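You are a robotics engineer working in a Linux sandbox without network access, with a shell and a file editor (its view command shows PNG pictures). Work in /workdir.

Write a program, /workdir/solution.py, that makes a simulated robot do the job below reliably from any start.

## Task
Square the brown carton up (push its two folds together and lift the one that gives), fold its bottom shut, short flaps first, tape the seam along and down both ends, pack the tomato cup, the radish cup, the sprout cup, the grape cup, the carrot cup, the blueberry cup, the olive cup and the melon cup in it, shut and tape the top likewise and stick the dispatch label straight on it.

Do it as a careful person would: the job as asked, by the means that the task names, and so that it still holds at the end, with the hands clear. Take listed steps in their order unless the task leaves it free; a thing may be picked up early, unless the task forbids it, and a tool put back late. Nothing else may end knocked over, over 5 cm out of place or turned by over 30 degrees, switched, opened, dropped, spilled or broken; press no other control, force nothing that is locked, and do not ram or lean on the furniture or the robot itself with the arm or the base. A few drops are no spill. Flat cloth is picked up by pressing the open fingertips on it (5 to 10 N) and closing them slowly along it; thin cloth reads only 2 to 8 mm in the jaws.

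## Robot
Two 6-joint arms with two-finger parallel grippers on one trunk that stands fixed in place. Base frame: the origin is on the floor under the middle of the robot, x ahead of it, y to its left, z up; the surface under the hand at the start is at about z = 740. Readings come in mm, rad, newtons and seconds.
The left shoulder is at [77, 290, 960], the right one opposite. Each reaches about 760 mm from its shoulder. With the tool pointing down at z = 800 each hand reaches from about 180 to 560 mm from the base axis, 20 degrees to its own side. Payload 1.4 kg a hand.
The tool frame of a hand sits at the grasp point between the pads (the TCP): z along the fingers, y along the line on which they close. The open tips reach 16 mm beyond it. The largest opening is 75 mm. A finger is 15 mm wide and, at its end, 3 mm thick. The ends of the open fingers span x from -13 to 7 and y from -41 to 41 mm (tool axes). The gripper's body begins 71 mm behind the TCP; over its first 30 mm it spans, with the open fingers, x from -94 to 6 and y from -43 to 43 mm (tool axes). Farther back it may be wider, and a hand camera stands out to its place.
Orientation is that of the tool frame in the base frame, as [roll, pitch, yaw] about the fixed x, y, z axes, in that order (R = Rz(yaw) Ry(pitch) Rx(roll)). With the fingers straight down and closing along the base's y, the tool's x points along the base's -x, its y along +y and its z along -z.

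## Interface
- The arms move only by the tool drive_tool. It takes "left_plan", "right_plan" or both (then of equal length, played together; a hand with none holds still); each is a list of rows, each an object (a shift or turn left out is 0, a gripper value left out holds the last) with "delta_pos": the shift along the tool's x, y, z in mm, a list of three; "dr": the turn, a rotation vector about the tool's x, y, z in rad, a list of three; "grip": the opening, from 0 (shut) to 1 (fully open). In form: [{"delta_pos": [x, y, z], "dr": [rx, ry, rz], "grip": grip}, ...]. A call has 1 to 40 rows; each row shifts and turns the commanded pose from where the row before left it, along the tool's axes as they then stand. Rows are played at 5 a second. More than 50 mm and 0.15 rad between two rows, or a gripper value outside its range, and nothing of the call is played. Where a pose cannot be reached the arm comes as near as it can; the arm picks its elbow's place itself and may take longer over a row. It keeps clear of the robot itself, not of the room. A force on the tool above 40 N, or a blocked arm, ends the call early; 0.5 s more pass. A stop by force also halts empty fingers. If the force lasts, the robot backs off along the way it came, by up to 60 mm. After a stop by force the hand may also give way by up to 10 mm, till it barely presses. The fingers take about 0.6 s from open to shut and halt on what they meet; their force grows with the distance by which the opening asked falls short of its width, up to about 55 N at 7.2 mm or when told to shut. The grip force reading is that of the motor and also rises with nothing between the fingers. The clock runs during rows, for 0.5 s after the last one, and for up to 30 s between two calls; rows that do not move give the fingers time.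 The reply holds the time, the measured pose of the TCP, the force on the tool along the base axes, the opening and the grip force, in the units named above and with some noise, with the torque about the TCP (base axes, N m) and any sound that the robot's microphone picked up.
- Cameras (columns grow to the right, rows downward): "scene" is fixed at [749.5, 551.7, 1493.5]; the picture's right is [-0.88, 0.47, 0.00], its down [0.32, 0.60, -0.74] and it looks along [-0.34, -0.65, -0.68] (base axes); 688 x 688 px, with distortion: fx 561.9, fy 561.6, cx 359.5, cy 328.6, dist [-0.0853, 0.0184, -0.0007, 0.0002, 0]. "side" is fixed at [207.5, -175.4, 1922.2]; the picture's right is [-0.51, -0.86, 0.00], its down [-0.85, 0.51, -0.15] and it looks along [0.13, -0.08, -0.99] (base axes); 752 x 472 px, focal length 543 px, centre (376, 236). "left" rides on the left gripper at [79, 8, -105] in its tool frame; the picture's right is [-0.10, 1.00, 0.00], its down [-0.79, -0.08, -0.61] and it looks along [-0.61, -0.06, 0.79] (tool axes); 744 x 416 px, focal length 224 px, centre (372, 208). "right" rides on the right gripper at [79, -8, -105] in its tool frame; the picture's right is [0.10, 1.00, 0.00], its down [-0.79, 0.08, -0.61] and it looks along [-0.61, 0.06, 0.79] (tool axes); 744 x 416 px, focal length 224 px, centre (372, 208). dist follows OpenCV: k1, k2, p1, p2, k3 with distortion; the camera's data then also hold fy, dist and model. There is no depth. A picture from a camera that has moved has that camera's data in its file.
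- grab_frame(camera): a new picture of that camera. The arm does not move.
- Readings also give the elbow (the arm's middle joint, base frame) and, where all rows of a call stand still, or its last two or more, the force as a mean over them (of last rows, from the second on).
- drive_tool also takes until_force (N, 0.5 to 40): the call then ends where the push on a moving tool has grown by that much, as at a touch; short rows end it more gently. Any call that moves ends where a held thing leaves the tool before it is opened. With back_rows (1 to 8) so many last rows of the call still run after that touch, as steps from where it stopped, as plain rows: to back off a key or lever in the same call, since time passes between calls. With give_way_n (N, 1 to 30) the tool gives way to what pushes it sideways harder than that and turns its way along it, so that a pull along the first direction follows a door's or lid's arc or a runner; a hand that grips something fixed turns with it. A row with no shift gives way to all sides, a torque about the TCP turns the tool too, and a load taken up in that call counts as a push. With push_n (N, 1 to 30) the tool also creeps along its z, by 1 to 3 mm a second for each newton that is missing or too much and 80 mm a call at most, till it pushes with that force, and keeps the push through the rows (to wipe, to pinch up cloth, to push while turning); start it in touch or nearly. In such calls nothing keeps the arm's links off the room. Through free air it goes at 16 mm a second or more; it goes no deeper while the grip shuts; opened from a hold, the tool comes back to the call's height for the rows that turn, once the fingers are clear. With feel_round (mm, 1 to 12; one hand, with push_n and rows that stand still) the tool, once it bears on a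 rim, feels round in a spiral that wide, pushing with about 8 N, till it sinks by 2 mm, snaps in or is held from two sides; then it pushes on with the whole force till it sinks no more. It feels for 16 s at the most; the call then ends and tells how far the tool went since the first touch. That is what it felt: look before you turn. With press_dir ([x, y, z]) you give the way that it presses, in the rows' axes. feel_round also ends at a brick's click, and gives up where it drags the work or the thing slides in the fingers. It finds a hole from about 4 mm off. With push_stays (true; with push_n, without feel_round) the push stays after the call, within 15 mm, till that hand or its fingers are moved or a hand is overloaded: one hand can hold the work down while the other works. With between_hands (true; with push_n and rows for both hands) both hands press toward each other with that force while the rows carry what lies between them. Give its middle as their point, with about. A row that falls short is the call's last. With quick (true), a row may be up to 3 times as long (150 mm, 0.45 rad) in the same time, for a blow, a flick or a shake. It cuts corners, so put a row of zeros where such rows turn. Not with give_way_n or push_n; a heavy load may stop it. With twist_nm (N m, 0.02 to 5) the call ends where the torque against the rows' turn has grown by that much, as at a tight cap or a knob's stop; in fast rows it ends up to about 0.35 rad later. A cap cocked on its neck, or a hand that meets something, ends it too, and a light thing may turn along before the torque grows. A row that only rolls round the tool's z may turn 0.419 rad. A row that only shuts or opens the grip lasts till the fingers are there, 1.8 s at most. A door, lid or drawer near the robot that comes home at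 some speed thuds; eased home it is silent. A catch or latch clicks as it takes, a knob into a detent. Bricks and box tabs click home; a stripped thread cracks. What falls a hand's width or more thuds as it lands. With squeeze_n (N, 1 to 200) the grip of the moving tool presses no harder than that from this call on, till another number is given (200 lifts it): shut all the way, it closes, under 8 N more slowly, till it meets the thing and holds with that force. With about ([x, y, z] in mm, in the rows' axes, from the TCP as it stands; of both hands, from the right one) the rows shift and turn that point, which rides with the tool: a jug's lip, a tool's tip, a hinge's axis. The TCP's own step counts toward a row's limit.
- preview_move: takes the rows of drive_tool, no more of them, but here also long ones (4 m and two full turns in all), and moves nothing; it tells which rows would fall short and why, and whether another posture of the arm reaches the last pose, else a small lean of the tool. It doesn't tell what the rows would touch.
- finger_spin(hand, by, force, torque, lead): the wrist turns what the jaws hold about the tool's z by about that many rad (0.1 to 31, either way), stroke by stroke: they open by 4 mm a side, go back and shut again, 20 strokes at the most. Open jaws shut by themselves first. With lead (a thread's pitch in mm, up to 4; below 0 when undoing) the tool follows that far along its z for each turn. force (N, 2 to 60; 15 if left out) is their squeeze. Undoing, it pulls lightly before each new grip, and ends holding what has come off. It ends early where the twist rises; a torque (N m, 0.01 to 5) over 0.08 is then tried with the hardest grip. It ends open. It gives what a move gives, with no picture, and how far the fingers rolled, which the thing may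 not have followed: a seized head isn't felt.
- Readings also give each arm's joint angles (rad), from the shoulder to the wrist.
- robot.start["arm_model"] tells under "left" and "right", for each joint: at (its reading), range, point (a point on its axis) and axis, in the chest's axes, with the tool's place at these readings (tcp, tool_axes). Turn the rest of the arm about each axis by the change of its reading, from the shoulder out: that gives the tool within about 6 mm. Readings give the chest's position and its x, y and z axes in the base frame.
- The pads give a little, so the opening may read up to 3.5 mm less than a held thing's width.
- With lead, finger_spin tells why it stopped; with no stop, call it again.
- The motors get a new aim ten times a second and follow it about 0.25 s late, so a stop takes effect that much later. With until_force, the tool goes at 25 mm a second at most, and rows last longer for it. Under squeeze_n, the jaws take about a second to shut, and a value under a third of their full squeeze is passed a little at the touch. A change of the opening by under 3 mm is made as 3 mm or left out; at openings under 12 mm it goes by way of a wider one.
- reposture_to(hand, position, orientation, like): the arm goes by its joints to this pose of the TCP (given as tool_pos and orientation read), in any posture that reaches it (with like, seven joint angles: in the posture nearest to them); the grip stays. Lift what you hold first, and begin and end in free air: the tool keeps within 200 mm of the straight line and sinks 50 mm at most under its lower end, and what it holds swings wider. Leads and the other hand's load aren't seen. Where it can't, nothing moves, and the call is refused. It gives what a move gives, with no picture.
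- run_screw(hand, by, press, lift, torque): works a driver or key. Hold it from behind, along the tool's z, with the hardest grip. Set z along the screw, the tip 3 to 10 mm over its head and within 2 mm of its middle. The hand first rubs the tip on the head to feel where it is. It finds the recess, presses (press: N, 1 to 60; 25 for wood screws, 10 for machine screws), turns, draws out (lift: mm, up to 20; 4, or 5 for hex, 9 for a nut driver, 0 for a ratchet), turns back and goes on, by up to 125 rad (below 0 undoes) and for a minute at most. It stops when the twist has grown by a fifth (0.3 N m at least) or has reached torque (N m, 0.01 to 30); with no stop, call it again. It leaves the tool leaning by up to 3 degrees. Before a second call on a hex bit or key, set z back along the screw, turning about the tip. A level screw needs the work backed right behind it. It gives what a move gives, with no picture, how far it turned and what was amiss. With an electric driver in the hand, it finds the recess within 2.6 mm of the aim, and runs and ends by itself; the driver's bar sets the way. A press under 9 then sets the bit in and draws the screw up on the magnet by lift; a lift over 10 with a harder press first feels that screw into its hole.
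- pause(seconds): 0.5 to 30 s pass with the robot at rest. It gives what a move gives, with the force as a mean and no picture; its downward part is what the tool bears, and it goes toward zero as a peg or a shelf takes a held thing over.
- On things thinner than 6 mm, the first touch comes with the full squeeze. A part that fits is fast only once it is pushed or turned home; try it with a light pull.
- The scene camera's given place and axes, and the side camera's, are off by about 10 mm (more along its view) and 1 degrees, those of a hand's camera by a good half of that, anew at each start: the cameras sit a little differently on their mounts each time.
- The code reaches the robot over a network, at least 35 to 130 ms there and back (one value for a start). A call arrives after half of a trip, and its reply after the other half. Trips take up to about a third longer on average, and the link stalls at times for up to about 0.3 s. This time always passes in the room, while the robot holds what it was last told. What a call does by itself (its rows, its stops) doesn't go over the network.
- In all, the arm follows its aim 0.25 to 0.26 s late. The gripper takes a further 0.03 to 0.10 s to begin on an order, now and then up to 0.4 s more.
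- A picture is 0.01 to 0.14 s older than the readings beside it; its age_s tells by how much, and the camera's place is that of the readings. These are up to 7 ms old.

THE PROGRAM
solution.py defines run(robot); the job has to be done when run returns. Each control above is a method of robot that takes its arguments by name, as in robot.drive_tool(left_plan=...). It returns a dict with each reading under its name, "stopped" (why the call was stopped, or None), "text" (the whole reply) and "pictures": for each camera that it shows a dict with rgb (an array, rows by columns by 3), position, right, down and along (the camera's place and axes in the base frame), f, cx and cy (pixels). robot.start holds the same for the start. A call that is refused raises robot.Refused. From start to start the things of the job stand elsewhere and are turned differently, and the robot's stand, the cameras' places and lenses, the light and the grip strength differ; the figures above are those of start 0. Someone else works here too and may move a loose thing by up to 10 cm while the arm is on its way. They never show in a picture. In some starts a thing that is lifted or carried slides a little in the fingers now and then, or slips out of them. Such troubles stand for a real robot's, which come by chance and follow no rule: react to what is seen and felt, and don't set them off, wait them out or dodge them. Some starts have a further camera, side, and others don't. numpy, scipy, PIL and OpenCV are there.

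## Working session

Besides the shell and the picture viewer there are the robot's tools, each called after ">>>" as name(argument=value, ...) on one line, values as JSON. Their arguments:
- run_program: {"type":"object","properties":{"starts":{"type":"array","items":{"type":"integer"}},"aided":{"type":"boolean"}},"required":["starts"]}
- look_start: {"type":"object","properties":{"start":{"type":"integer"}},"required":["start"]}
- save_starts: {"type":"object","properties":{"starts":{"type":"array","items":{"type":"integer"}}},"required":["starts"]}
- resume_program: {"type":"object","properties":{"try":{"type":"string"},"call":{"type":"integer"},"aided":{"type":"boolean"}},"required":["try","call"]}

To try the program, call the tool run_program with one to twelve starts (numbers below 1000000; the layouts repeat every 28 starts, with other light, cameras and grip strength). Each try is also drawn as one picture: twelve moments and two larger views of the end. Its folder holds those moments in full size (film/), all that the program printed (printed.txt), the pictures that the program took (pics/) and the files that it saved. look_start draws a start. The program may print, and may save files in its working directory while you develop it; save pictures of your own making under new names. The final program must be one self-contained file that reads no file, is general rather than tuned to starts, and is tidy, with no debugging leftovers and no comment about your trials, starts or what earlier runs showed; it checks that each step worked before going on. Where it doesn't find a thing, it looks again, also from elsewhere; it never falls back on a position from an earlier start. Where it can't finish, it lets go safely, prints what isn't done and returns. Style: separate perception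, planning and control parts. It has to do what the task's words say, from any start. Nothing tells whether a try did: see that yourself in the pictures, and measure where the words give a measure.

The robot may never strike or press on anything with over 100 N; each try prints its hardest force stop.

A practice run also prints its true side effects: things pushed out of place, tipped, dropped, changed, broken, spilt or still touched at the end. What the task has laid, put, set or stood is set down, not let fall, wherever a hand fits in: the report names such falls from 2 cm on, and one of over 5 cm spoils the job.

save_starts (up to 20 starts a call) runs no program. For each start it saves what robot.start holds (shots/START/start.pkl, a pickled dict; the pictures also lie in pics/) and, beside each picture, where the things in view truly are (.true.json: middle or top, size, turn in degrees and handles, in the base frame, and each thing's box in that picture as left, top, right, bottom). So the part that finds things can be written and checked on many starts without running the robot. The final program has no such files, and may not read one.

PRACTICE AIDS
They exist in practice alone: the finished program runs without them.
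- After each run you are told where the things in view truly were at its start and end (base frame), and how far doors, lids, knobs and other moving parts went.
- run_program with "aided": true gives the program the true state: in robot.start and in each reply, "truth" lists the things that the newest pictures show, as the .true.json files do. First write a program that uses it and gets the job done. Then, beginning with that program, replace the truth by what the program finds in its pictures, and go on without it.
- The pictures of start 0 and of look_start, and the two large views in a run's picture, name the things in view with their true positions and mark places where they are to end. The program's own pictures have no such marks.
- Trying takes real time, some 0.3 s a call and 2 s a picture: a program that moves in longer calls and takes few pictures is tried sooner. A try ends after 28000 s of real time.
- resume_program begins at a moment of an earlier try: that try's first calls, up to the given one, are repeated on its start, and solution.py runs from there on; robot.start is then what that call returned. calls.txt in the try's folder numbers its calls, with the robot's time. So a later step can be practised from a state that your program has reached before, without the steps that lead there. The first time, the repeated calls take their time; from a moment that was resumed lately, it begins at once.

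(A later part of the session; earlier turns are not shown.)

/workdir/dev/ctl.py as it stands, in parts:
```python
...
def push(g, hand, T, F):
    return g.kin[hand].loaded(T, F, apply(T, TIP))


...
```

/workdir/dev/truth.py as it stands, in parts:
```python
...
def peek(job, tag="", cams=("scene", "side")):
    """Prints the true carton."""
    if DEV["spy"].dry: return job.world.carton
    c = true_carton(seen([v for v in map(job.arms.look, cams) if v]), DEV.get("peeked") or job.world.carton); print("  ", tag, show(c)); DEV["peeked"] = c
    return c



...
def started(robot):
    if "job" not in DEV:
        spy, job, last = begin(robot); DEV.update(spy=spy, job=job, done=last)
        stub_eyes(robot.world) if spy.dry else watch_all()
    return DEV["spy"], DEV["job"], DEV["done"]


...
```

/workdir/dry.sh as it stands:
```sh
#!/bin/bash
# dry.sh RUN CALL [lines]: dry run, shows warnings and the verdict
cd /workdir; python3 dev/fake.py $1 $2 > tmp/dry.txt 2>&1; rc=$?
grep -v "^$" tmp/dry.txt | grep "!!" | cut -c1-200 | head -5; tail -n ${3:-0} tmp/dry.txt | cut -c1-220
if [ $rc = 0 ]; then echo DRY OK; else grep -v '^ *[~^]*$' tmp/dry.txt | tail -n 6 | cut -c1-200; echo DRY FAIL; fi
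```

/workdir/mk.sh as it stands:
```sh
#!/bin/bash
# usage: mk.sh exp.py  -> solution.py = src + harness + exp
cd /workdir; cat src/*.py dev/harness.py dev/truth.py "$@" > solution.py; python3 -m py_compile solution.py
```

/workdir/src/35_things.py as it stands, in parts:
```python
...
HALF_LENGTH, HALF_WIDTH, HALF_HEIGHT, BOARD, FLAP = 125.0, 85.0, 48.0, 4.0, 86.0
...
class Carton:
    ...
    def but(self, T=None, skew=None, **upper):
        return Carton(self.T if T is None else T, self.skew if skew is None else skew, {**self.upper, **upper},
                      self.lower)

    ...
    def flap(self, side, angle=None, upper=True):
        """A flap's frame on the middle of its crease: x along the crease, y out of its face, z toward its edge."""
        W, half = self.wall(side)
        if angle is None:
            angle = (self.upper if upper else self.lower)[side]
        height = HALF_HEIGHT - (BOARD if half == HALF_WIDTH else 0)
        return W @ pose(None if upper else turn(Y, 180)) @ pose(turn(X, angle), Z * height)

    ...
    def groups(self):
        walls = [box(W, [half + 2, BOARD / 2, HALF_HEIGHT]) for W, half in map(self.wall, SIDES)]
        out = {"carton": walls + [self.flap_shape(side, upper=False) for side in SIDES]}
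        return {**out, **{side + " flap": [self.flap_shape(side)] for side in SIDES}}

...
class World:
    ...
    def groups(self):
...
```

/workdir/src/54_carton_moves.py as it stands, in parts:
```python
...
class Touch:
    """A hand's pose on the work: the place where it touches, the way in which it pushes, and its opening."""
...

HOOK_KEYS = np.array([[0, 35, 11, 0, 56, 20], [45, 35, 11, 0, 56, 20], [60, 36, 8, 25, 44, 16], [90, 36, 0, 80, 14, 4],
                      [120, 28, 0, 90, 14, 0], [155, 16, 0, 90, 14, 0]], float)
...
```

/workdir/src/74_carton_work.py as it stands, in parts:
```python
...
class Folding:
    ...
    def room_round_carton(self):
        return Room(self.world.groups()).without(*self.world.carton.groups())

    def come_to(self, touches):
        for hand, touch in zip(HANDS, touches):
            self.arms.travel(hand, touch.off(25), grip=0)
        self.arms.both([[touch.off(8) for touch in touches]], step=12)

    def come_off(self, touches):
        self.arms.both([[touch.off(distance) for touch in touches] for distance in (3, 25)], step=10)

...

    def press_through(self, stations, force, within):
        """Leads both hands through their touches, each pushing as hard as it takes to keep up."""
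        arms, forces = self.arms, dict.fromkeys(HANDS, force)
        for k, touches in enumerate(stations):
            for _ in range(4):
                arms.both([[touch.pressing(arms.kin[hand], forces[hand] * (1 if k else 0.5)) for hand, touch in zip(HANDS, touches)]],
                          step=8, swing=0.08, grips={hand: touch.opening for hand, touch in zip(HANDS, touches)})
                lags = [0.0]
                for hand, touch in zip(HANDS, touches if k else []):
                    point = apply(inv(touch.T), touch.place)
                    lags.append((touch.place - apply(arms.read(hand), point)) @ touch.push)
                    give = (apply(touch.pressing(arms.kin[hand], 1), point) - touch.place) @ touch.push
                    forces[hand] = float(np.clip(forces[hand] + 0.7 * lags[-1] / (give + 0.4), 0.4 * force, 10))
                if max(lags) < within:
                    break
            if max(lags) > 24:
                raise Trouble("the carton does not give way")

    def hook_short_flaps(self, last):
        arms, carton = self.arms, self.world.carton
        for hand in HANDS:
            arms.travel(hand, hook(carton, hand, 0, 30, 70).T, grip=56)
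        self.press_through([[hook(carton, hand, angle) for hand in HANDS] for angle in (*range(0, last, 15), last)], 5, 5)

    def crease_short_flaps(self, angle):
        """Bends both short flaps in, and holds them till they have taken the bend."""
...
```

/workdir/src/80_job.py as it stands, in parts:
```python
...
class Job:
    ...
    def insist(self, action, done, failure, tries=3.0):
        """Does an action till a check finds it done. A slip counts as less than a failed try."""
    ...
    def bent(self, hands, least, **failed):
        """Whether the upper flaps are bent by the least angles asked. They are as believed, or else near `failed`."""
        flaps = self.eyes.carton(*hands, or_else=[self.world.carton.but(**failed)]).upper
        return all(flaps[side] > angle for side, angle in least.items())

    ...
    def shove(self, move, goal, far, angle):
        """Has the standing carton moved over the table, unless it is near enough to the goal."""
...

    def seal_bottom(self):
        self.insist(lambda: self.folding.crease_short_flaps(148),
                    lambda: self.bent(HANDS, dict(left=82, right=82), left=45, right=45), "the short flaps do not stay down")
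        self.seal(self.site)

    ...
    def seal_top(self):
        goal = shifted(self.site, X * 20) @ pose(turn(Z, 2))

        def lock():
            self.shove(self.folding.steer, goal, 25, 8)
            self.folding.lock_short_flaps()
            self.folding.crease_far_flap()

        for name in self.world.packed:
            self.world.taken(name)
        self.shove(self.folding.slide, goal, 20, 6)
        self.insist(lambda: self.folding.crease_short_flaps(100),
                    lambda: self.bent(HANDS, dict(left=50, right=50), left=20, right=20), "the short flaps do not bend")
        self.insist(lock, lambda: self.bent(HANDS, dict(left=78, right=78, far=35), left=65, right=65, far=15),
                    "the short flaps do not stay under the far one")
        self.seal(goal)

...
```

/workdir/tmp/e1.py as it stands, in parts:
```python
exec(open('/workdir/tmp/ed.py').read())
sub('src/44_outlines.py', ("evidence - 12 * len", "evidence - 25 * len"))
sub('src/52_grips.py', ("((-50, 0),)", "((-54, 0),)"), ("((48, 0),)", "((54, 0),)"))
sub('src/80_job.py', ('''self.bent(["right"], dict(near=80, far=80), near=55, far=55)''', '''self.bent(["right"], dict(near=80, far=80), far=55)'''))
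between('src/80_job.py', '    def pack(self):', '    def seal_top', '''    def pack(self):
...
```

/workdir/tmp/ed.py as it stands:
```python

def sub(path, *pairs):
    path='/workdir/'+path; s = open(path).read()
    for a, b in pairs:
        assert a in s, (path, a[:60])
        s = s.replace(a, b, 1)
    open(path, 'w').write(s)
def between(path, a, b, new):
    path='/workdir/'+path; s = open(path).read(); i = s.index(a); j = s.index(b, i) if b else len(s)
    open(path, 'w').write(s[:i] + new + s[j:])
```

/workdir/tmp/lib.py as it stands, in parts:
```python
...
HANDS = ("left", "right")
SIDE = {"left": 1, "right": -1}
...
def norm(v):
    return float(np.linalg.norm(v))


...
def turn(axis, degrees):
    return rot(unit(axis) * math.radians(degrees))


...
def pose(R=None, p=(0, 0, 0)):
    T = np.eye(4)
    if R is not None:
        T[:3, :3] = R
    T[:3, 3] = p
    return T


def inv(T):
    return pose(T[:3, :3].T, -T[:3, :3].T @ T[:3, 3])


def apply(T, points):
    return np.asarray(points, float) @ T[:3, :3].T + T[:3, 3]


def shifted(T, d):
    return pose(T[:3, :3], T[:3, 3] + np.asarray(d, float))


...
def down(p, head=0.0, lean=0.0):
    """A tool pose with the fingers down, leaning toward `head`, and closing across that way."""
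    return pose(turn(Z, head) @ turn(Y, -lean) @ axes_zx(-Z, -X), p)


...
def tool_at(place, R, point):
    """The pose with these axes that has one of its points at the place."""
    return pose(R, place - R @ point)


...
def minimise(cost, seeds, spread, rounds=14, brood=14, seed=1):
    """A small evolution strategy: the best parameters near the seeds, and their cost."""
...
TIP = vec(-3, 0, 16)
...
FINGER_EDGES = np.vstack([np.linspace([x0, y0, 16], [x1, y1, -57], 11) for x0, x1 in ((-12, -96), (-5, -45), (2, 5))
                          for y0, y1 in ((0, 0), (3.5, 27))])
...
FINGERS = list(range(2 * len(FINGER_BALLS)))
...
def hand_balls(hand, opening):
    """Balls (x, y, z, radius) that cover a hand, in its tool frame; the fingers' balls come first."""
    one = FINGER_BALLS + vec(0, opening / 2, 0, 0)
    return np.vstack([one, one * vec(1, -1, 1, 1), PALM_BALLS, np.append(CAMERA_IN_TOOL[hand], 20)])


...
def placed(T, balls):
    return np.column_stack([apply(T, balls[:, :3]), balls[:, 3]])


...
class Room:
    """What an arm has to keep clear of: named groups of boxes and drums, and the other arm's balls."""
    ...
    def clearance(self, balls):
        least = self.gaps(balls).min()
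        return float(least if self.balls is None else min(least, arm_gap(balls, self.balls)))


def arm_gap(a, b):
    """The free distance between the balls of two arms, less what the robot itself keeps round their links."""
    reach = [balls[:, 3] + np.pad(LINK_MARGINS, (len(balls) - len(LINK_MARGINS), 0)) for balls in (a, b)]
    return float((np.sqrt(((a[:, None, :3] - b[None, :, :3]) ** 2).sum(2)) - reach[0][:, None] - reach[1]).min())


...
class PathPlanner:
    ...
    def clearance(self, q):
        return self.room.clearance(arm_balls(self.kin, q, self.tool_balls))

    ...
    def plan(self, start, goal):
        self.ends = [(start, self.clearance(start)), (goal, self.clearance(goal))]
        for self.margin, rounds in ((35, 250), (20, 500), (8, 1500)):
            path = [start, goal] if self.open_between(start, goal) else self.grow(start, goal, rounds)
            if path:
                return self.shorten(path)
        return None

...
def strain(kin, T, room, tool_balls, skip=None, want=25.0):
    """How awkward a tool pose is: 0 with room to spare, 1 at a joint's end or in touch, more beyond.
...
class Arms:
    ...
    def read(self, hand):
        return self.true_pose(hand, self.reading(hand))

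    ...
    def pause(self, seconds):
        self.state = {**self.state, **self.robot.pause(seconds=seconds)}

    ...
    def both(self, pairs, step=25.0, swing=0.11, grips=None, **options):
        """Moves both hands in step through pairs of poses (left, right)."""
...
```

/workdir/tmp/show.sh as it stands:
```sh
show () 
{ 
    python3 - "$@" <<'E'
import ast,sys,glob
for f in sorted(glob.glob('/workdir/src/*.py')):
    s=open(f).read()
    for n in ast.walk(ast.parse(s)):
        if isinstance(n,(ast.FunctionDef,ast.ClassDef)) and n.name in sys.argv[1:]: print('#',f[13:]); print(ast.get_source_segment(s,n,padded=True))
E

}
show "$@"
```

```bash
cd /workdir && bash tmp/show.sh wall_push down short_flap_grip | cut -c1-170; sed -n 1,20p src/30_body.py | cut -c1-150; grep -n "^class Trouble" -A8 src/*.py
```

```text
# 10_geometry.py
def down(p, head=0.0, lean=0.0):
    """A tool pose with the fingers down, leaning toward `head`, and closing across that way."""
    return pose(turn(Z, head) @ turn(Y, -lean) @ axes_zx(-Z, -X), p)
# 54_carton_moves.py
def wall_push(carton, side, end, head, lean, roll):
    """The shut fingers on a wall, toward one of its ends; their side may meet its upper edge. Also gives how far
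    their tip then is from where they touch, across the wall and along it."""
    W, half = carton.wall(side)
    spot = vec(end * (half - 24), BOARD / 2, HALF_HEIGHT - 22)
    T = tool_at(apply(W, spot), down(W[:3, 3], head, lean)[:3, :3] @ turn(Z, roll), TIP)
    points = apply(inv(W) @ T, np.vstack([FINGER_EDGES, FINGER_EDGES * [1, -1, 1]]))
    nearest = min(points[points[:, 2] < HALF_HEIGHT + 3], key=lambda point: point[1])
    off = flat(spot - nearest) * [0.5, 1, 0]
    return Touch(shifted(T, W[:3, :3] @ off), apply(W, nearest + off), -W[:3, 1], 0.0), norm(off)
# 54_carton_moves.py
def short_flap_grip(carton, hand):
    """The fingers, from above, round the upright short flap at the hand's own end."""
    F = carton.flap(hand)
    place = apply(F, [0, 0, FLAP - 24]) - carton.T[:3, 1] * 10
    return tool_at(place, down(place, bearing(carton.T[:3, 1]), 10)[:3, :3], vec(-5, 0, 4))


# ======================================================= models: the robot

TABLE = 740.0
TIP = vec(-3, 0, 16)
FULL_OPENING = 75.0
CAMERA_IN_TOOL = {"left": vec(79, 8, -105), "right": vec(79, -8, -105)}
FINGER_BALLS = np.array([[-3, 1, 12, 4.5], [-5, 2, 3, 9], [-5, 4, -12, 11], [-24, 3, -14, 9], [-6, 8, -32, 13],
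                         [-27, 7, -34, 12], [-48, 5, -36, 10], [-6, 15, -58, 16], [-34, 15, -58, 16],
                         [-60, 14, -58, 16], [-83, 14, -62, 16]], float)
FINGER_EDGES = np.vstack([np.linspace([x0, y0, 16], [x1, y1, -57], 11) for x0, x1 in ((-12, -96), (-5, -45), (2, 5))
                          for y0, y1 in ((0, 0), (3.5, 27))])
FINGERTIPS = [0, 1, len(FINGER_BALLS), len(FINGER_BALLS) + 1]
FINGER_ENDS = [k + n for n in (0, len(FINGER_BALLS)) for k in range(4)]
FINGERS = list(range(2 * len(FINGER_BALLS)))
PALM_BALLS = np.array([[-12, 26, -84, 20], [-12, -26, -84, 20], [-76, 26, -84, 20], [-76, -26, -84, 20],
                       [-44, 18, -92, 28], [-44, -18, -92, 28], [-44, 0, -128, 35], [-44, 0, -166, 36],
                       [12, 0, -98, 14], [38, 0, -101, 9], [57, 0, -103, 9]], float)
LINK_MARGINS = vec(10, 10, 10, 10, 16, 28, 28, 28, 8, 8, 8)
src/10_geometry.py:172:class Trouble(Exception):
src/10_geometry.py-173-    """A step cannot go on as planned."""
src/10_geometry.py-174-
src/10_geometry.py-175-
src/10_geometry.py-176-class Slip(Trouble):
src/10_geometry.py-177-    """A held thing has left the fingers."""
```

```bash
cd /workdir && python3 - <<'E'
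exec(open('/workdir/tmp/ed.py').read())
sub('src/54_carton_moves.py',('''HOOK_KEYS = ''','''def inner_push(carton, side, angle, head, lean, roll):
    """The shut fingers on the inner face of a long flap, near the middle of its edge."""
    F = carton.flap(side, angle)
    T = tool_at(apply(F, Z * (FLAP - 20)), down(F[:3, 3], head, lean)[:3, :3] @ turn(Z, roll), TIP)
    points = apply(inv(F) @ T, np.vstack([FINGER_EDGES, FINGER_EDGES * [1, -1, 1]]))
    nearest = max(points[points[:, 2] < FLAP + 3], key=lambda point: point[1])
    off = -nearest * [1, 1, 0] - Y * BOARD / 2
    return Touch(shifted(T, F[:3, :3] @ off), apply(F, nearest + off), F[:3, 1], 0.0)


def plan_spreading(kins, carton, room):
    """The touches by which the hands bend the long flaps outward. They push in one line, so the carton stays put."""
    body, plans = Room(carton.groups()), []

    def trouble(hand, side, p):
        first, last, balls = inner_push(carton, side, 3, *p), inner_push(carton, side, -26, *p), hand_balls(hand, 0)
        values = [strain(kins[hand], T, room, balls)[0] for T in (shifted(first.off(25), Z * 50), first.T, last.T)]
        values += [1 - body.clearance(placed(first.T, balls[len(FINGERS):])) / 20, 1.5 - body.clearance(placed(first.off(25), balls)) / 10]
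        return max(values) + 0.3 * np.mean(values) + np.maximum(0, np.abs(p[:2] - [-90 * SIDE[hand], 35]) - [40, 15]).sum() / 10

    for sides in (("near", "far"), ("far", "near")):
        best = [minimise(lambda p: trouble(hand, side, p), [(-90 * SIDE[hand], 35, roll) for roll in range(-120, 121, 40)], (15, 8, 20))
                for hand, side in zip(HANDS, sides)]
        stations = [[inner_push(carton, side, angle, *p) for side, (p, _) in zip(sides, best)] for angle in (3, -7, -17, -26)]
        balls = [strain(kins[hand], touch.off(25), room, hand_balls(hand, 0))[1] for hand, touch in zip(HANDS, stations[0])]
        apart = arm_gap(*balls) if all(arm is not None for arm in balls) else 0
        plans.append((max(1 - apart / 40, *(value for _, value in best)), stations))
    return min(plans, key=lambda plan: plan[0])[1]


HOOK_KEYS = '''))
sub('src/74_carton_work.py',('def press_through(self, stations, force, within):','def press_through(self, stations, force, within, jammed=24):'),
('''each pushing as hard as it takes to keep up."""''','''each pushing as hard as it takes to keep up. The carton counts as
        jammed if they lag by so many mm at the first push."""'''),
('if max(lags) > 24:','if max(lags) > (jammed if k == 1 else 24):'),
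('''(*range(0, last, 15), last)], 5, 5)
''','''(*range(0, last, 15), last)], 5, 5, 6.5)

    def spread_long_flaps(self):
        """Long flaps that lean inward by a few degrees bar the way of the short ones."""
        carton = self.world.carton
        stations = plan_spreading(self.arms.kin, carton, self.room_round_carton())
        self.come_to(stations[0])
        self.press_through(stations, 5, 4)
        self.arms.pause(4)
        self.come_off(stations[0])
        self.arms.both([[shifted(touch.off(25), Z * 60) for touch in stations[0]]])
        self.world.carton = carton.but(near=-6, far=-6)
'''))
sub('src/80_job.py',('''    def seal_bottom(self):
        self.insist(lambda: self.folding.crease_short_flaps(148),
                    lambda: self.bent(HANDS, dict(left=82, right=82), left=45, right=45), "the short flaps do not stay down")
''','''    def crease_short_flaps(self, angle, least):
        def crease():
            if next(tries) and min(self.world.carton.upper[side] for side in HANDS) < 15:
                self.folding.spread_long_flaps()
            self.folding.crease_short_flaps(angle)

        tries, half = itertools.count(), dict.fromkeys(HANDS, least / 2)
        self.insist(crease, lambda: self.bent(HANDS, dict.fromkeys(HANDS, least), **half), "the short flaps do not stay bent")

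    def seal_bottom(self):
        self.crease_short_flaps(148, 82)
'''),('''        self.insist(lambda: self.folding.crease_short_flaps(100),
                    lambda: self.bent(HANDS, dict(left=50, right=50), left=20, right=20), "the short flaps do not bend")
''','''        self.crease_short_flaps(100, 50)
'''))
E
cat > dev/x15.py <<'E'


def run(robot):
    spy, job, last = started(robot)
    if last == "turn_over":
        job.shove(job.folding.slide, shifted(job.site, X * 20) @ pose(turn(Z, 2)), 20, 6)
    peek(job)
    if spy.dry: job.folding.spread_long_flaps()
    job.crease_short_flaps(*((100, 50) if last == "turn_over" else (148, 82)))
    peek(job)
E
./mk.sh dev/x15.py; ./dry.sh 128_start317 426 1; grep "spread\|come_\|press_th" tmp/dry/426/trace.txt | head -12 | cut -c1-120;  ./dry.sh 126_start318 204 1; grep "spread\|come_\|press_th" tmp/dry/204/trace.txt | head -8 | cut -c1-120
```

```text
sol.Trouble: something is in the right arm's way
    self.arms.travel(hand, touch.off(25), grip=0)
  File "/workdir/solution.py", line 3684, in travel_logged
    try: return _travel(self, hand, goal, grip, room, pace)
  File "/workdir/solution.py", line 2241, in travel
    raise Trouble("something is in the %s arm's way" % hand)
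sol.Trouble: something is in the right arm's way
DRY FAIL
440 965.6 come_to:2843     L[ 398  101 1038] e[0 0 0] a0 F[0 0 0] o0.0 heard: rip
441 967.7 come_to:2843     L[ 453 -117  919] e[0 0 0] a0 F[0 0 0] o0.0 heard: rip
442 968.4 come_to:2843     R[ 316 -338 1019] e[0 0 0] a0 F[0 0 0] o0.0 heard: rip
      ?? come_to:2843 right [385. -84. 921.] j3 0.67 near flap/b2 23 arm -57: something is in the right arm's way
sol.Trouble: something is in the right arm's way
    self.arms.travel(hand, touch.off(25), grip=0)
  File "/workdir/solution.py", line 3684, in travel_logged
    try: return _travel(self, hand, goal, grip, room, pace)
  File "/workdir/solution.py", line 2241, in travel
    raise Trouble("something is in the %s arm's way" % hand)
sol.Trouble: something is in the right arm's way
DRY FAIL
205 397.0 come_to:2843     L[ 337  146 1144] e[0 0 0] a0 F[0 0 0] o0.0 heard: rip
206 403.1 come_to:2843     L[397 -61 997] e[0 0 0] a0 F[0 0 0] o0.0 heard: rip
207 403.8 come_to:2843     R[ 330 -372 1067] e[0 0 0] a0 F[0 0 0] o0.0 heard: rip
      ?? come_to:2843 right [ 465.  -79. 1000.] j5 0.44 far flap/b12 23 arm -28: something is in the right arm's way
```

```bash
cd /workdir && python3 - <<'E'
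exec(open('/workdir/tmp/ed.py').read())
between('src/54_carton_moves.py','    body, plans = Room(carton.groups()), []','HOOK_KEYS = ','''    body, balls = Room(carton.groups()), {hand: hand_balls(hand, 0) for hand in HANDS}

    def touches(sides, p, angle):
        return [inner_push(carton, side, angle, *p[3 * k:3 * k + 3]) for k, side in enumerate(sides)]

    def trouble(sides, p):
        values, arms = [], []
        for hand, first, last in zip(HANDS, touches(sides, p, 3), touches(sides, p, -26)):
            value, arm = strain(kins[hand], first.off(25), room, balls[hand])
            values += [value, strain(kins[hand], last.T, room, balls[hand])[0],
                       1 - body.clearance(placed(first.T, balls[hand][len(FINGERS):])) / 20,
                       1.3 - body.clearance(placed(first.off(25), balls[hand])) / 10]
            arms += [] if arm is None else [arm]
        values.append(1 - arm_gap(*arms) / 30 if len(arms) == 2 else 3)
        return max(values) + 0.3 * np.mean(np.maximum(values, 0))

    seeds = [(-head, lean, left, head, lean, right) for head in (70, 95) for lean in (45, 60)
             for left, right in itertools.product((-70, 0, 70), repeat=2)]
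    _, sides, p = min((value, sides, tuple(p)) for sides in (("near", "far"), ("far", "near"))
                      for p, value in [minimise(lambda p: trouble(sides, p), seeds, (12, 6, 20) * 2, rounds=20)])
    return [touches(sides, p, angle) for angle in (3, -7, -17, -26)]


''')
E
./mk.sh dev/x15.py; ./dry.sh 128_start317 426 1; grep "spread\|come_\|press_th" tmp/dry/426/trace.txt | head -12 | cut -c1-120;  ./dry.sh 126_start318 204 1; grep "spread\|come_\|press_th" tmp/dry/204/trace.txt | head -8 | cut -c1-120
```

```text
t=1013
DRY OK
440 965.6 come_to:2848     L[ 398  101 1038] e[0 0 0] a0 F[0 0 0] o0.0 heard: rip
441 969.7 come_to:2848     L[393 -60 918] e[0 0 0] a0 F[0 0 0] o0.0 heard: rip
442 970.4 come_to:2848     R[ 316 -338 1019] e[0 0 0] a0 F[0 0 0] o0.0 heard: rip
443 975.7 come_to:2848     R[440 -68 917] e[0 0 0] a0 F[0 0 0] o0.0 heard: rip
444 976.6 come_to:2849     L[376 -61 919] e[0 0 0] a0 F[0 0 0] o0.0 R[457 -66 918] e[0 0 0] a0 F[0 0 0] o0.0 heard: rip
445 977.7 press_through:2897 L[360 -62 917] e[0 0 0] a0 F[0 0 0] o0.0 R[474 -66 919] e[0 0 0] a0 F[0 0 0] o0.0 heard: ri
446 979.0 press_through:2897 L[336 -61 916] e[0 0 0] a0 F[0 0 0] o0.0 R[504 -72 925] e[0 0 0] a0 F[0 0 0] o0.0 heard: ri
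447 979.9 press_through:2897 L[326 -64 918] e[0 0 0] a0 F[0 0 0] o0.0 R[516 -77 923] e[0 0 0] a0 F[0 0 0] o0.0 heard: ri
448 980.8 press_through:2897 L[314 -65 915] e[0 0 0] a0 F[0 0 0] o0.0 R[529 -76 921] e[0 0 0] a0 F[0 0 0] o0.0 heard: ri
450 983.3 come_off:2852    L[393 -60 918] e[0 0 0] a0 F[0 0 0] o0.0 R[440 -68 917] e[0 0 0] a0 F[0 0 0] o0.0 heard: rip
451 984.4 spread_long_fl:2924 L[393 -60 978] e[0 0 0] a0 F[0 0 0] o0.0 R[440 -68 977] e[0 0 0] a0 F[0 0 0] o0.0 heard: r
454 992.5 press_through:2897 L[400  26 935] e[0 0 0] a0 F[0 0 0] o56.0 R[ 453 -190  934] e[0 0 0] a0 F[0 0 0] o56.0 hear
t=451
DRY OK
205 397.0 come_to:2848     L[ 337  146 1144] e[0 0 0] a0 F[0 0 0] o0.0 heard: rip
206 402.7 come_to:2848     L[384 -56 996] e[0 0 0] a0 F[0 0 0] o0.0 heard: rip
207 403.4 come_to:2848     R[ 330 -372 1067] e[0 0 0] a0 F[0 0 0] o0.0 heard: rip
208 409.1 come_to:2848     R[444 -76 997] e[0 0 0] a0 F[0 0 0] o0.0 heard: rip
209 410.0 come_to:2849     L[367 -56 997] e[0 0 0] a0 F[0 0 0] o0.0 R[461 -76 998] e[0 0 0] a0 F[0 0 0] o0.0 heard: rip
210 411.1 press_through:2897 L[351 -56 995] e[0 0 0] a0 F[0 0 0] o0.0 R[ 479  -75 1001] e[0 0 0] a0 F[0 0 0] o0.0 heard:
211 412.4 press_through:2897 L[326 -54 994] e[0 0 0] a0 F[0 0 0] o0.0 R[ 502  -76 1005] e[0 0 0] a0 F[0 0 0] o0.0 heard:
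212 413.3 press_through:2897 L[316 -55 996] e[0 0 0] a0 F[0 0 0] o0.0 R[ 510  -80 1002] e[0 0 0] a0 F[0 0 0] o0.0 heard:
```

>>> resume_program(try="128_start317", call=426, aided=true)

```text
start 317: the program ran to its end; ended at 1068 s after 65 calls; force stops 0; side effects: none; picture: runs/129_start317/film.png
truly, at the start (base frame, mm): brown carton middle [458.0, 63.0, 742.0], turned -113.0 degrees; tomato cup middle [482.0, 371.0, 770.0], turned 51.0 degrees; brown carton inside top [419.0, 79.0, 828.0], turned -113.0 degrees; radish cup middle [332.0, -514.0, 770.0], turned -168.0 degrees; sprout cup middle [376.0, 298.0, 770.0], turned -93.0 degrees; grape cup middle [384.0, 392.0, 770.0], turned 114.0 degrees; carrot cup middle [576.0, 261.0, 770.0], turned 0.0 degrees; blueberry cup middle [666.0, 238.0, 770.0], turned -51.0 degrees; olive cup middle [629.0, 66.0, 770.0], turned -99.0 degrees; melon cup middle [755.0, 394.0, 770.0], turned -133.0 degrees; dispatch label middle [603.0, -493.0, 815.0], turned -119.0 degrees; brown carton back bottom flap middle [308.0, -58.0, 752.0], turned to 0.0 degrees (shut 90.0, open 0.0); brown carton right bottom flap middle [296.0, -97.0, 745.0], turned to -0.0 degrees (shut 90.0, open 0.0); brown carton back wall middle [392.0, -94.0, 752.0], turned to 178.0 degrees (shut 90.0, open 0.0); brown carton front bottom flap middle [374.0, 98.0, 742.0], turned to 0.0 degrees (shut 90.0, open 0.0); brown carton left bottom flap middle [393.0, 134.0, 749.0], turned to 0.0 degrees (shut 90.0, open 0.0)
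truly, at the end (base frame, mm): brown carton middle [313.0, -54.0, 790.0], turned 101.0 degrees; tomato cup middle [482.0, 371.0, 770.0], turned 51.0 degrees; brown carton inside top [399.0, -37.0, 748.0], turned 101.0 degrees; radish cup middle [332.0, -514.0, 770.0], turned -168.0 degrees; sprout cup middle [376.0, 298.0, 770.0], turned -93.0 degrees; grape cup middle [384.0, 392.0, 770.0], turned 114.0 degrees; carrot cup middle [576.0, 261.0, 770.0], turned 0.0 degrees; blueberry cup middle [666.0, 238.0, 770.0], turned -51.0 degrees; olive cup middle [474.0, 275.0, 770.0], turned -51.0 degrees; melon cup middle [755.0, 394.0, 770.0], turned -133.0 degrees; dispatch label middle [603.0, -493.0, 815.0], turned -119.0 degrees; brown carton right top flap middle [381.0, 47.0, 856.0], turned to 59.4 degrees (shut 90.0, open 0.0); brown carton front top flap middle [311.0, -54.0, 881.0], turned to -2.9 degrees (shut 90.0, open 0.0); brown carton right wall middle [375.0, 84.0, 790.0], turned to 92.1 degrees (shut 90.0, open 0.0); brown carton left top flap middle [418.0, -129.0, 857.0], turned to 57.8 degrees (shut 90.0, open 0.0); brown carton back top flap middle [490.0, -26.0, 881.0], turned to -7.4 degrees (shut 90.0, open 0.0)
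truly, parts that move: brown carton back bottom flap turns from 90 (shut) to 0 (open) degrees: 0 at the start, 0 to 90.3 on the way, 90.1 at the end; brown carton right bottom flap turns from 90 (shut) to 0 (open) degrees: -0 at the start, -0 to 93.3 on the way, 89.8 at the end; brown carton back wall turns from 90 (shut) to 0 (open) degrees: 178 at the start, 87.9 to 178 on the way, 87.9 at the end; brown carton front bottom flap turns from 90 (shut) to 0 (open) degrees: 0 at the start, 0 to 90.2 on the way, 90.2 at the end; brown carton left bottom flap turns from 90 (shut) to 0 (open) degrees: 0 at the start, 0 to 91.6 on the way, 89.9 at the end; brown carton left wall turns from 90 (shut) to 0 (open) degrees: 92.1 at the start, 92.1 to 92.1 on the way, 92.1 at the end; brown carton right wall turns from 90 (shut) to 0 (open) degrees: 92.1 at the start, 92.1 to 92.1 on the way, 92.1 at the end; brown carton right top flap turns from 90 (shut) to 0 (open) degrees: -0 at the start, -0 to 100 on the way, 59.4 at the end
resumed at 426 off 0.4
    at [429. -78. 790.] yaw -85 pitch 0 roll -0 skew 88 up [1, 1, 5, 1] low [92, 92, 89, 86]
Trouble: the carton does not give way
    at [399. -41. 790.] yaw -79 pitch 0 roll 0 skew 88 up [59, 58, -3, -7] low [92, 92, 89, 86]
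```

>>> resume_program(try="126_start318", call=204, aided=true)

```text
start 318: the program crashed; ended at 528 s after 62 calls; force stops 1, the hardest at 42 N; side effects: none; picture: runs/130_start318/film.png
truly, at the start (base frame, mm): tomato cup middle [374.0, 297.0, 770.0], turned 28.0 degrees; brown carton inside top [443.0, 65.0, 828.0], turned -90.0 degrees; radish cup middle [534.0, -580.0, 770.0], turned 1.0 degrees; sprout cup middle [373.0, 399.0, 770.0], turned 3.0 degrees; grape cup middle [672.0, 159.0, 770.0], turned 95.0 degrees; carrot cup middle [452.0, 387.0, 770.0], turned 155.0 degrees; blueberry cup middle [649.0, 358.0, 770.0], turned -7.0 degrees; olive cup middle [700.0, 28.0, 770.0], turned -163.0 degrees; melon cup middle [806.0, 327.0, 770.0], turned -148.0 degrees; dispatch label middle [560.0, -475.0, 815.0], turned -90.0 degrees; brown carton left bottom flap middle [398.0, 105.0, 749.0], turned to 0.0 degrees (shut 90.0, open 0.0); brown carton back bottom flap middle [394.0, -105.0, 752.0], turned to 0.0 degrees (shut 90.0, open 0.0); brown carton front bottom flap middle [394.0, 65.0, 742.0], turned to 0.0 degrees (shut 90.0, open 0.0); brown carton right bottom flap middle [398.0, -145.0, 745.0], turned to -0.0 degrees (shut 90.0, open 0.0); brown carton left wall middle [485.0, 105.0, 749.0], turned to 2.0 degrees (shut 90.0, open 0.0); brown carton back wall middle [485.0, -105.0, 752.0], turned to 178.0 degrees (shut 90.0, open 0.0)
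truly, at the end (base frame, mm): brown carton middle [308.0, -218.0, 874.0], turned -9.0 degrees; tomato cup middle [374.0, 297.0, 770.0], turned 28.0 degrees; brown carton inside top [322.0, -132.0, 916.0], turned -9.0 degrees; radish cup middle [534.0, -580.0, 770.0], turned 1.0 degrees; sprout cup middle [373.0, 399.0, 770.0], turned 3.0 degrees; grape cup middle [672.0, 159.0, 770.0], turned 95.0 degrees; carrot cup middle [452.0, 387.0, 770.0], turned 155.0 degrees; blueberry cup middle [649.0, 358.0, 770.0], turned -7.0 degrees; olive cup middle [700.0, 28.0, 770.0], turned -163.0 degrees; melon cup middle [806.0, 327.0, 770.0], turned -148.0 degrees; dispatch label middle [560.0, -475.0, 815.0], turned -90.0 degrees; brown carton back bottom flap middle [360.0, -44.0, 965.0], turned to -10.2 degrees (shut 90.0, open 0.0); brown carton front bottom flap middle [306.0, -227.0, 964.0], turned to -11.7 degrees (shut 90.0, open 0.0); brown carton back wall middle [358.0, -52.0, 874.0], turned to 98.0 degrees (shut 90.0, open 0.0); brown carton left bottom flap middle [218.0, -117.0, 960.0], turned to 14.9 degrees (shut 90.0, open 0.0); brown carton left wall middle [208.0, -114.0, 874.0], turned to 82.0 degrees (shut 90.0, open 0.0)
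truly, parts that move: brown carton left bottom flap turns from 90 (shut) to 0 (open) degrees: 0 at the start, 0 to 34 on the way, 14.9 at the end; brown carton back bottom flap turns from 90 (shut) to 0 (open) degrees: 0 at the start, -13.5 to 15.1 on the way, -10.2 at the end; brown carton front bottom flap turns from 90 (shut) to 0 (open) degrees: 0 at the start, -28.2 to 0 on the way, -11.7 at the end; brown carton right bottom flap turns from 90 (shut) to 0 (open) degrees: -0 at the start, -16.2 to 16.6 on the way, -2 at the end; brown carton left wall turns from 90 (shut) to 0 (open) degrees: 2 at the start, 2 to 135 on the way, 82 at the end; brown carton back wall turns from 90 (shut) to 0 (open) degrees: 178 at the start, 45 to 178 on the way, 98 at the end; brown carton right wall turns from 90 (shut) to 0 (open) degrees: 2 at the start, 2 to 135 on the way, 91.9 at the end; brown carton left top flap turns from 90 (shut) to 0 (open) degrees: 0 at the start, 0 to 3.2 on the way, 1.2 at the end
resumed at 204 off 1.8
    at [417. -76. 874.] yaw -90 pitch 0 roll -0 skew 88 up [0, 0, 0, 4] low [0, 0, 0, 0]
Trouble: the carton does not give way
247 481.9 press_through:289 stopped in row 7 (left hand): the force on the tool passed i
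Trouble: stopped in row 7 (left hand): the force on the tool passed its limit at 42 N (the readings are from after the stop)
250 490.5 withdraw:2218     stopped in row 10 (right hand): the held thing left the tool
255 498.4 hand_view:2294    stopped in row 7 (right hand): the held thing left the tool;
Traceback (most recent call last):
  File "solution.py", line 3718, in run
    job.crease_short_flaps(*((100, 50) if last == "turn_over" else (148, 82)))
    ~~~~~~~~~~~~~~~~~~~~~~^^^^^^^^^^^^^^^^^^^^^^^^^^^^^^^^^^^^^^^^^^^^^^^^^^^^
  File "solution.py", line 3295, in crease_short_flaps
    self.insist(crease, lambda: self.bent(HANDS, dict.fromkeys(HANDS, least), **half), "the short flaps do not stay bent")
    ~~~~~~~~~~~^^^^^^^^^^^^^^^^^^^^^^^^^^^^^^^^^^^^^^^^^^^^^^^^^^^^^^^^^^^^^^^^^^^^^^^^^^^^^^^^^^^^^^^^^^^^^^^^^^^^^^^^^^^
  File "solution.py", line 3161, in insist
    if done():
       ~~~~^^
  File "solution.py", line 3295, in <lambda>
    self.insist(crease, lambda: self.bent(HANDS, dict.fromkeys(HANDS, least), **half), "the short flaps do not stay bent")
                                ~~~~~~~~~^^^^^^^^^^^^^^^^^^^^^^^^^^^^^^^^^^^^^^^^^^^^
  File "solution.py", line 3247, in bent
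    flaps = self.eyes.carton(*hands, or_else=[self.world.carton.but(**failed)]).upper
            ~~~~~~~~~~~~~~~~^^^^^^^^^^^^^^^^^^^^^^^^^^^^^^^^^^^^^^^^^^^^^^^^^^^
  File "solution.py", line 2399, in carton
    raise Trouble("the carton is not as it should be")
<run_path>.Trouble: the carton is not as it should be
```

```bash
cd /workdir && for r in 129_start317 130_start318; do grep  "press_th\|true at\|lags\|Trouble" runs/$r/trace.txt | cut -c1-130 | head -24; done
```

```text
            true at [430. -78. 790.] yaw -85 pitch 0 roll -0 skew 88 up [1, 1, 5, 1] low [92, 92, 89, 86]
444 978.8 press_through:2897 L[395  32 934] e[-4  4 -1] a1 F[3 2 3] o55.6 R[ 456 -190  931] e[ 0 -3 -3] a1 F[ 0 -2  1] o55.6 
445 980.2 press_through:2897 L[396  27 927] e[-4 20 -9] a5 F[-5 15  6] o56.0 R[ 456 -185  925] e[  2 -18  -8] a6 F[  2 -11   9] o5
      lags [11.  8.] 1
446 981.0 press_through:2897 L[396  26 926] e[ -4  26 -13] a7 F[ 1 15  9] o56.4 R[ 456 -185  925] e[  4 -22 -10] a7 F[  4 -13   9]
      lags [10.  8.] 1
447 981.8 press_through:2897 L[396  26 926] e[ -4  29 -15] a8 F[-6 18  6] o56.4 R[ 456 -184  926] e[  5 -26 -12] a9 F[ -6 -14   5]
      lags [10.  7.] 1
448 982.6 press_through:2897 L[396  26 926] e[ -4  29 -15] a8 F[-6 18  8] o56.4 R[ 456 -184  926] e[  5 -26 -13] a9 F[  0 -15   6]
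            true at [410. -36. 790.] yaw -81 pitch 0 roll 0 skew 88 up [1, 1, 5, 1] low [92, 92, 89, 86]
463 1013.8 press_through:2897 L[462 -34 922] e[-2 -1  1] a0 F[-6  4 -1] o0.0 R[356 -67 914] e[ 1  1 -1] a0 F[ 2  0 -2] o0.0 
464 1015.4 press_through:2897 L[487 -26 926] e[-8 -1  1] a2 F[-10   3  -2] o0.0 R[330 -69 916] e[8 4 2] a2 F[6 2 1] o0.0 
465 1016.4 press_through:2897 L[492 -24 926] e[-11  -2   2] a2 F[-11   2   0] o0.0 R[321 -71 920] e[8 4 3] a2 F[6 2 1] o0.0 
466 1017.6 press_through:2897 L[504 -20 923] e[-16  -6   4] a4 F[-13   2   0] o0.0 R[312 -70 920] e[14  5  6] a4 F[8 2 1] o0.0 
467 1018.5 press_through:2897 L[506 -20 923] e[-18  -6   4] a5 F[-2 -3  3] o0.0 R[310 -70 920] e[14  6  8] a4 F[8 2 1] o0.0 
473 1035.3 press_through:2897 L[370  68 933] e[-3  1 -2] a1 F[-4  3  1] o55.6 R[ 444 -145  931] e[ 0 -2 -3] a1 F[-2  0  0] o56.8 
474 1036.5 press_through:2897 L[371  53 931] e[-4  6 -5] a2 F[-6  6  1] o56.0 R[ 442 -130  928] e[ 1 -7 -5] a2 F[ 8 -5  2] o56.8 
475 1037.5 press_through:2897 L[373  40 923] e[-3  5 -3] a1 F[-4  6  3] o56.0 R[ 441 -117  922] e[ 1 -5 -3] a1 F[ 1 -5  4] o56.8 
476 1038.8 press_through:2897 L[375  26 914] e[-2  2  0] a1 F[-5  6  4] o55.6 R[ 439 -105  913] e[ 0 -3  0] a1 F[-2 -3  5] o56.4 
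477 1040.4 press_through:2897 L[370  20 899] e[-3 -2  5] a1 F[-1  1  5] o43.6 R[431 -98 897] e[3 3 2] a1 F[4 0 5] o43.2 
478 1042.2 press_through:2897 L[371  23 877] e[-4 -5  6] a2 F[-2  0  6] o28.4 R[ 424 -100  877] e[3 6 5] a2 F[-1 -1  6] o29.2 
479 1044.2 press_through:2897 L[378  31 853] e[-5 -7  4] a2 F[ 1 -3  4] o14.0 R[ 423 -105  855] e[2 7 4] a2 F[2 2 5] o14.4 
480 1045.2 press_through:2897 L[378  32 843] e[-6 -7  5] a3 F[-1 -1  3] o14.0 R[ 422 -106  845] e[3 9 5] a2 F[1 2 4] o14.4 
            true at [399. -41. 790.] yaw -79 pitch 0 roll 0 skew 88 up [59, 58, -3, -7] low [92, 92, 89, 86]
210 407.2 press_through:2897 L[ 393   37 1013] e[-1  3  0] a0 F[-5  4 -1] o56.6 R[ 435 -188 1012] e[ 0 -4  0] a1 F[ 6 -3  3] o56.0
211 408.5 press_through:2897 L[ 394   32 1008] e[ 1 18 -5] a5 F[ 2 12 11] o57.0 R[ 436 -183 1008] e[  2 -20  -4] a5 F[  0 -13   9]
      lags [ 9. 11.] 1
212 409.3 press_through:2897 L[ 394   31 1006] e[  1  23 -10] a7 F[ 0 16 10] o57.0 R[ 436 -183 1008] e[  4 -25  -7] a7 F[  3 -15  
      lags [ 8. 10.] 1
213 410.2 press_through:2897 L[ 394   31 1006] e[  2  27 -12] a8 F[-5 18  7] o57.3 R[ 436 -182 1008] e[  5 -28  -9] a8 F[ -6 -14  
      lags [8. 9.] 1
214 411.0 press_through:2897 L[ 394   31 1007] e[  2  26 -12] a8 F[-4 17  6] o57.3 R[ 436 -182 1008] e[  5 -27  -9] a8 F[  2 -17  
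            true at [411. -39. 874.] yaw -88 pitch 0 roll 0 skew 95 up [1, 1, 0, 2] low [0, 0, 0, 0]
228 445.1 press_through:2897 L[ 486   -8 1003] e[-1  0  0] a0 F[ 4 -3  3] o0.0 R[367 -78 993] e[3 0 2] a1 F[5 2 1] o0.0 
229 446.5 press_through:2897 L[ 501  -10 1004] e[-8 -1 -2] a2 F[-10   4  -4] o0.0 R[341 -76 999] e[9 1 7] a2 F[6 1 1] o0.0 
230 448.4 press_through:2897 L[506 -19 999] e[-10   2  -2] a2 F[-13   7  -3] o0.0 R[ 322  -42 1001] e[11 -5  8] a3 F[ 3 -4 -1] o0.
231 450.2 press_through:2897 L[511 -19 993] e[-12   0  -3] a2 F[-13   7  -3] o0.0 R[ 312  -73 1006] e[16  4 16] a5 F[6 4 3] o0.0 
232 451.1 press_through:2897 L[512 -19 994] e[-13   0  -3] a3 F[-12   5  -1] o0.0 R[ 312  -73 1005] e[19  5 18] a6 F[5 4 5] o0.0 
233 452.0 press_through:2897 L[512 -19 994] e[-14  -1  -3] a3 F[-6  0  2] o0.0 R[ 311  -72 1004] e[20  7 20] a7 F[ 4 -3  3] o0.0 
239 470.6 press_through:2897 L[ 383   70 1013] e[-2  2  0] a1 F[-5  3 -2] o56.0 R[ 432 -149 1013] e[ 1 -5  0] a1 F[ 8 -1  3] o55.7
240 471.9 press_through:2897 L[ 386   53 1012] e[-2  6 -1] a1 F[-4  3 -1] o56.0 R[ 429 -129 1012] e[ 1 -5  0] a1 F[ 4 -3  2] o55.7
241 472.9 press_through:2897 L[ 387   42 1003] e[-2  6 -1] a1 F[-2  4  1] o56.0 R[ 428 -119 1002] e[ 1 -6 -1] a1 F[-5 -3 -3] o55.7
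242 474.1 press_through:2897 L[386  33 990] e[-3  8 -2] a2 F[0 5 4] o56.0 R[ 429 -110  991] e[ 4 -8 -1] a2 F[ 7 -4  5] o55.7 
243 475.8 press_through:2897 L[380  35 971] e[-6 12  1] a4 F[-5 12  9] o44.5 R[ 424 -110  973] e[ 11 -10   1] a4 F[ 2 -8  6] o43.8
244 477.8 press_through:2897 L[376  40 956] e[-11   9  12] a6 F[-3 12 26] o29.4 R[ 424 -123  960] e[ 21 -15  13] a8 F[  4 -14  30]
      lags [ 6. 13.] 5
245 478.8 press_through:2897 L[376  40 954] e[-10   8  12] a5 F[-5 14 23] o29.4 R[ 426 -125  955] e[ 23 -17   9] a8 F[  2 -12  21]
      lags [5. 9.] 5
```

```bash
cd /workdir && python3 - <<'E'
exec(open('/workdir/tmp/ed.py').read())
sub('src/54_carton_moves.py',('off = -nearest * [1, 1, 0] - Y * BOARD / 2','off = -Y * (nearest[1] + BOARD / 2)'),
('''            values += [value, strain(kins[hand], last.T, room, balls[hand])[0],
''','''            values += [value, strain(kins[hand], last.T, room, balls[hand])[0], norm(apply(first.T, TIP) - first.place) / 25,
'''))
sub('src/74_carton_work.py',('''if k == 1 else 24):
''','''if k == 1 else 24):
                arms.both([[arms.read(hand) for hand in HANDS]], step=8)
'''))
sub('src/80_job.py',('''                self.folding.spread_long_flaps()
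''','''                self.folding.spread_long_flaps()
                self.eyes.carton(*HANDS)
'''))
E
./mk.sh dev/x15.py; ./dry.sh 126_start318 204 1; grep "spread\|come_\|press_th" tmp/dry/204/trace.txt | head -9 | cut -c1-120
```

```text
t=451
DRY OK
205 397.0 come_to:2848     L[ 337  146 1144] e[0 0 0] a0 F[0 0 0] o0.0 heard: rip
206 403.5 come_to:2848     L[466 -62 994] e[0 0 0] a0 F[0 0 0] o0.0 heard: rip
207 404.2 come_to:2848     R[ 330 -372 1067] e[0 0 0] a0 F[0 0 0] o0.0 heard: rip
208 409.1 come_to:2848     R[365 -86 997] e[0 0 0] a0 F[0 0 0] o0.0 heard: rip
209 410.0 come_to:2849     L[483 -62 995] e[0 0 0] a0 F[0 0 0] o0.0 R[348 -86 998] e[0 0 0] a0 F[0 0 0] o0.0 heard: rip
210 411.1 press_through:2897 L[ 499  -59 1000] e[0 0 0] a0 F[0 0 0] o0.0 R[ 334  -86 1000] e[0 0 0] a0 F[0 0 0] o0.0 hea
211 412.2 press_through:2897 L[ 517  -55 1002] e[0 0 0] a0 F[0 0 0] o0.0 R[ 316  -87 1001] e[0 0 0] a0 F[0 0 0] o0.0 hea
212 412.9 press_through:2897 L[520 -59 995] e[0 0 0] a0 F[0 0 0] o0.0 R[313 -87 998] e[0 0 0] a0 F[0 0 0] o0.0 heard: ri
213 413.8 press_through:2897 L[530 -58 991] e[0 0 0] a0 F[0 0 0] o0.0 R[303 -87 994] e[0 0 0] a0 F[0 0 0] o0.0 heard: ri
```

>>> resume_program(try="126_start318", call=204, aided=true)

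```text
start 318: the program ran to its end; ended at 520 s after 61 calls; force stops 0; side effects: none; picture: runs/131_start318/film.png
truly, at the start (base frame, mm): tomato cup middle [374.0, 297.0, 770.0], turned 28.0 degrees; brown carton inside top [443.0, 65.0, 828.0], turned -90.0 degrees; radish cup middle [534.0, -580.0, 770.0], turned 1.0 degrees; sprout cup middle [373.0, 399.0, 770.0], turned 3.0 degrees; grape cup middle [672.0, 159.0, 770.0], turned 95.0 degrees; carrot cup middle [452.0, 387.0, 770.0], turned 155.0 degrees; blueberry cup middle [649.0, 358.0, 770.0], turned -7.0 degrees; olive cup middle [700.0, 28.0, 770.0], turned -163.0 degrees; melon cup middle [806.0, 327.0, 770.0], turned -148.0 degrees; dispatch label middle [560.0, -475.0, 815.0], turned -90.0 degrees; brown carton left bottom flap middle [398.0, 105.0, 749.0], turned to 0.0 degrees (shut 90.0, open 0.0); brown carton back bottom flap middle [394.0, -105.0, 752.0], turned to 0.0 degrees (shut 90.0, open 0.0); brown carton front bottom flap middle [394.0, 65.0, 742.0], turned to 0.0 degrees (shut 90.0, open 0.0); brown carton right bottom flap middle [398.0, -145.0, 745.0], turned to -0.0 degrees (shut 90.0, open 0.0); brown carton left wall middle [485.0, 105.0, 749.0], turned to 2.0 degrees (shut 90.0, open 0.0); brown carton back wall middle [485.0, -105.0, 752.0], turned to 178.0 degrees (shut 90.0, open 0.0)
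truly, at the end (base frame, mm): brown carton middle [336.0, -83.0, 874.0], turned -88.0 degrees; tomato cup middle [374.0, 297.0, 770.0], turned 28.0 degrees; brown carton inside top [423.0, -79.0, 916.0], turned -88.0 degrees; radish cup middle [534.0, -580.0, 770.0], turned 1.0 degrees; sprout cup middle [373.0, 399.0, 770.0], turned 3.0 degrees; grape cup middle [672.0, 159.0, 770.0], turned 95.0 degrees; carrot cup middle [452.0, 387.0, 770.0], turned 155.0 degrees; blueberry cup middle [649.0, 358.0, 770.0], turned -7.0 degrees; olive cup middle [700.0, 28.0, 770.0], turned -163.0 degrees; melon cup middle [806.0, 327.0, 770.0], turned -148.0 degrees; dispatch label middle [560.0, -475.0, 815.0], turned -90.0 degrees; brown carton left bottom flap middle [421.0, 8.0, 914.0], turned to 95.8 degrees (shut 90.0, open 0.0); brown carton front bottom flap middle [327.0, -83.0, 964.0], turned to -11.9 degrees (shut 90.0, open 0.0); brown carton left wall middle [418.0, 51.0, 874.0], turned to 92.1 degrees (shut 90.0, open 0.0); brown carton right bottom flap middle [425.0, -160.0, 916.0], turned to 92.4 degrees (shut 90.0, open 0.0); brown carton right wall middle [429.0, -203.0, 874.0], turned to 92.1 degrees (shut 90.0, open 0.0)
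truly, parts that move: brown carton left bottom flap turns from 90 (shut) to 0 (open) degrees: 0 at the start, 0 to 157.1 on the way, 95.8 at the end; brown carton back bottom flap turns from 90 (shut) to 0 (open) degrees: 0 at the start, -22.4 to 2.5 on the way, -9.7 at the end; brown carton front bottom flap turns from 90 (shut) to 0 (open) degrees: 0 at the start, -26.1 to 0 on the way, -11.9 at the end; brown carton right bottom flap turns from 90 (shut) to 0 (open) degrees: -0 at the start, -0 to 151.7 on the way, 92.4 at the end; brown carton left wall turns from 90 (shut) to 0 (open) degrees: 2 at the start, 2 to 92.9 on the way, 92.1 at the end; brown carton back wall turns from 90 (shut) to 0 (open) degrees: 178 at the start, 87.9 to 178 on the way, 87.9 at the end; brown carton right wall turns from 90 (shut) to 0 (open) degrees: 87.9 at the start, 87.8 to 92.9 on the way, 92.1 at the end; brown carton left top flap turns from 90 (shut) to 0 (open) degrees: 1.2 at the start, 1.2 to 1.2 on the way, 1.2 at the end
resumed at 204 off 1.8
    at [417. -76. 874.] yaw -90 pitch 0 roll -0 skew 88 up [0, 0, 0, 4] low [0, 0, 0, 0]
Trouble: the carton does not give way
    at [423. -76. 874.] yaw -88 pitch 0 roll -0 skew 92 up [96, 92, -12, 4] low [0, 0, 0, 0]
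```

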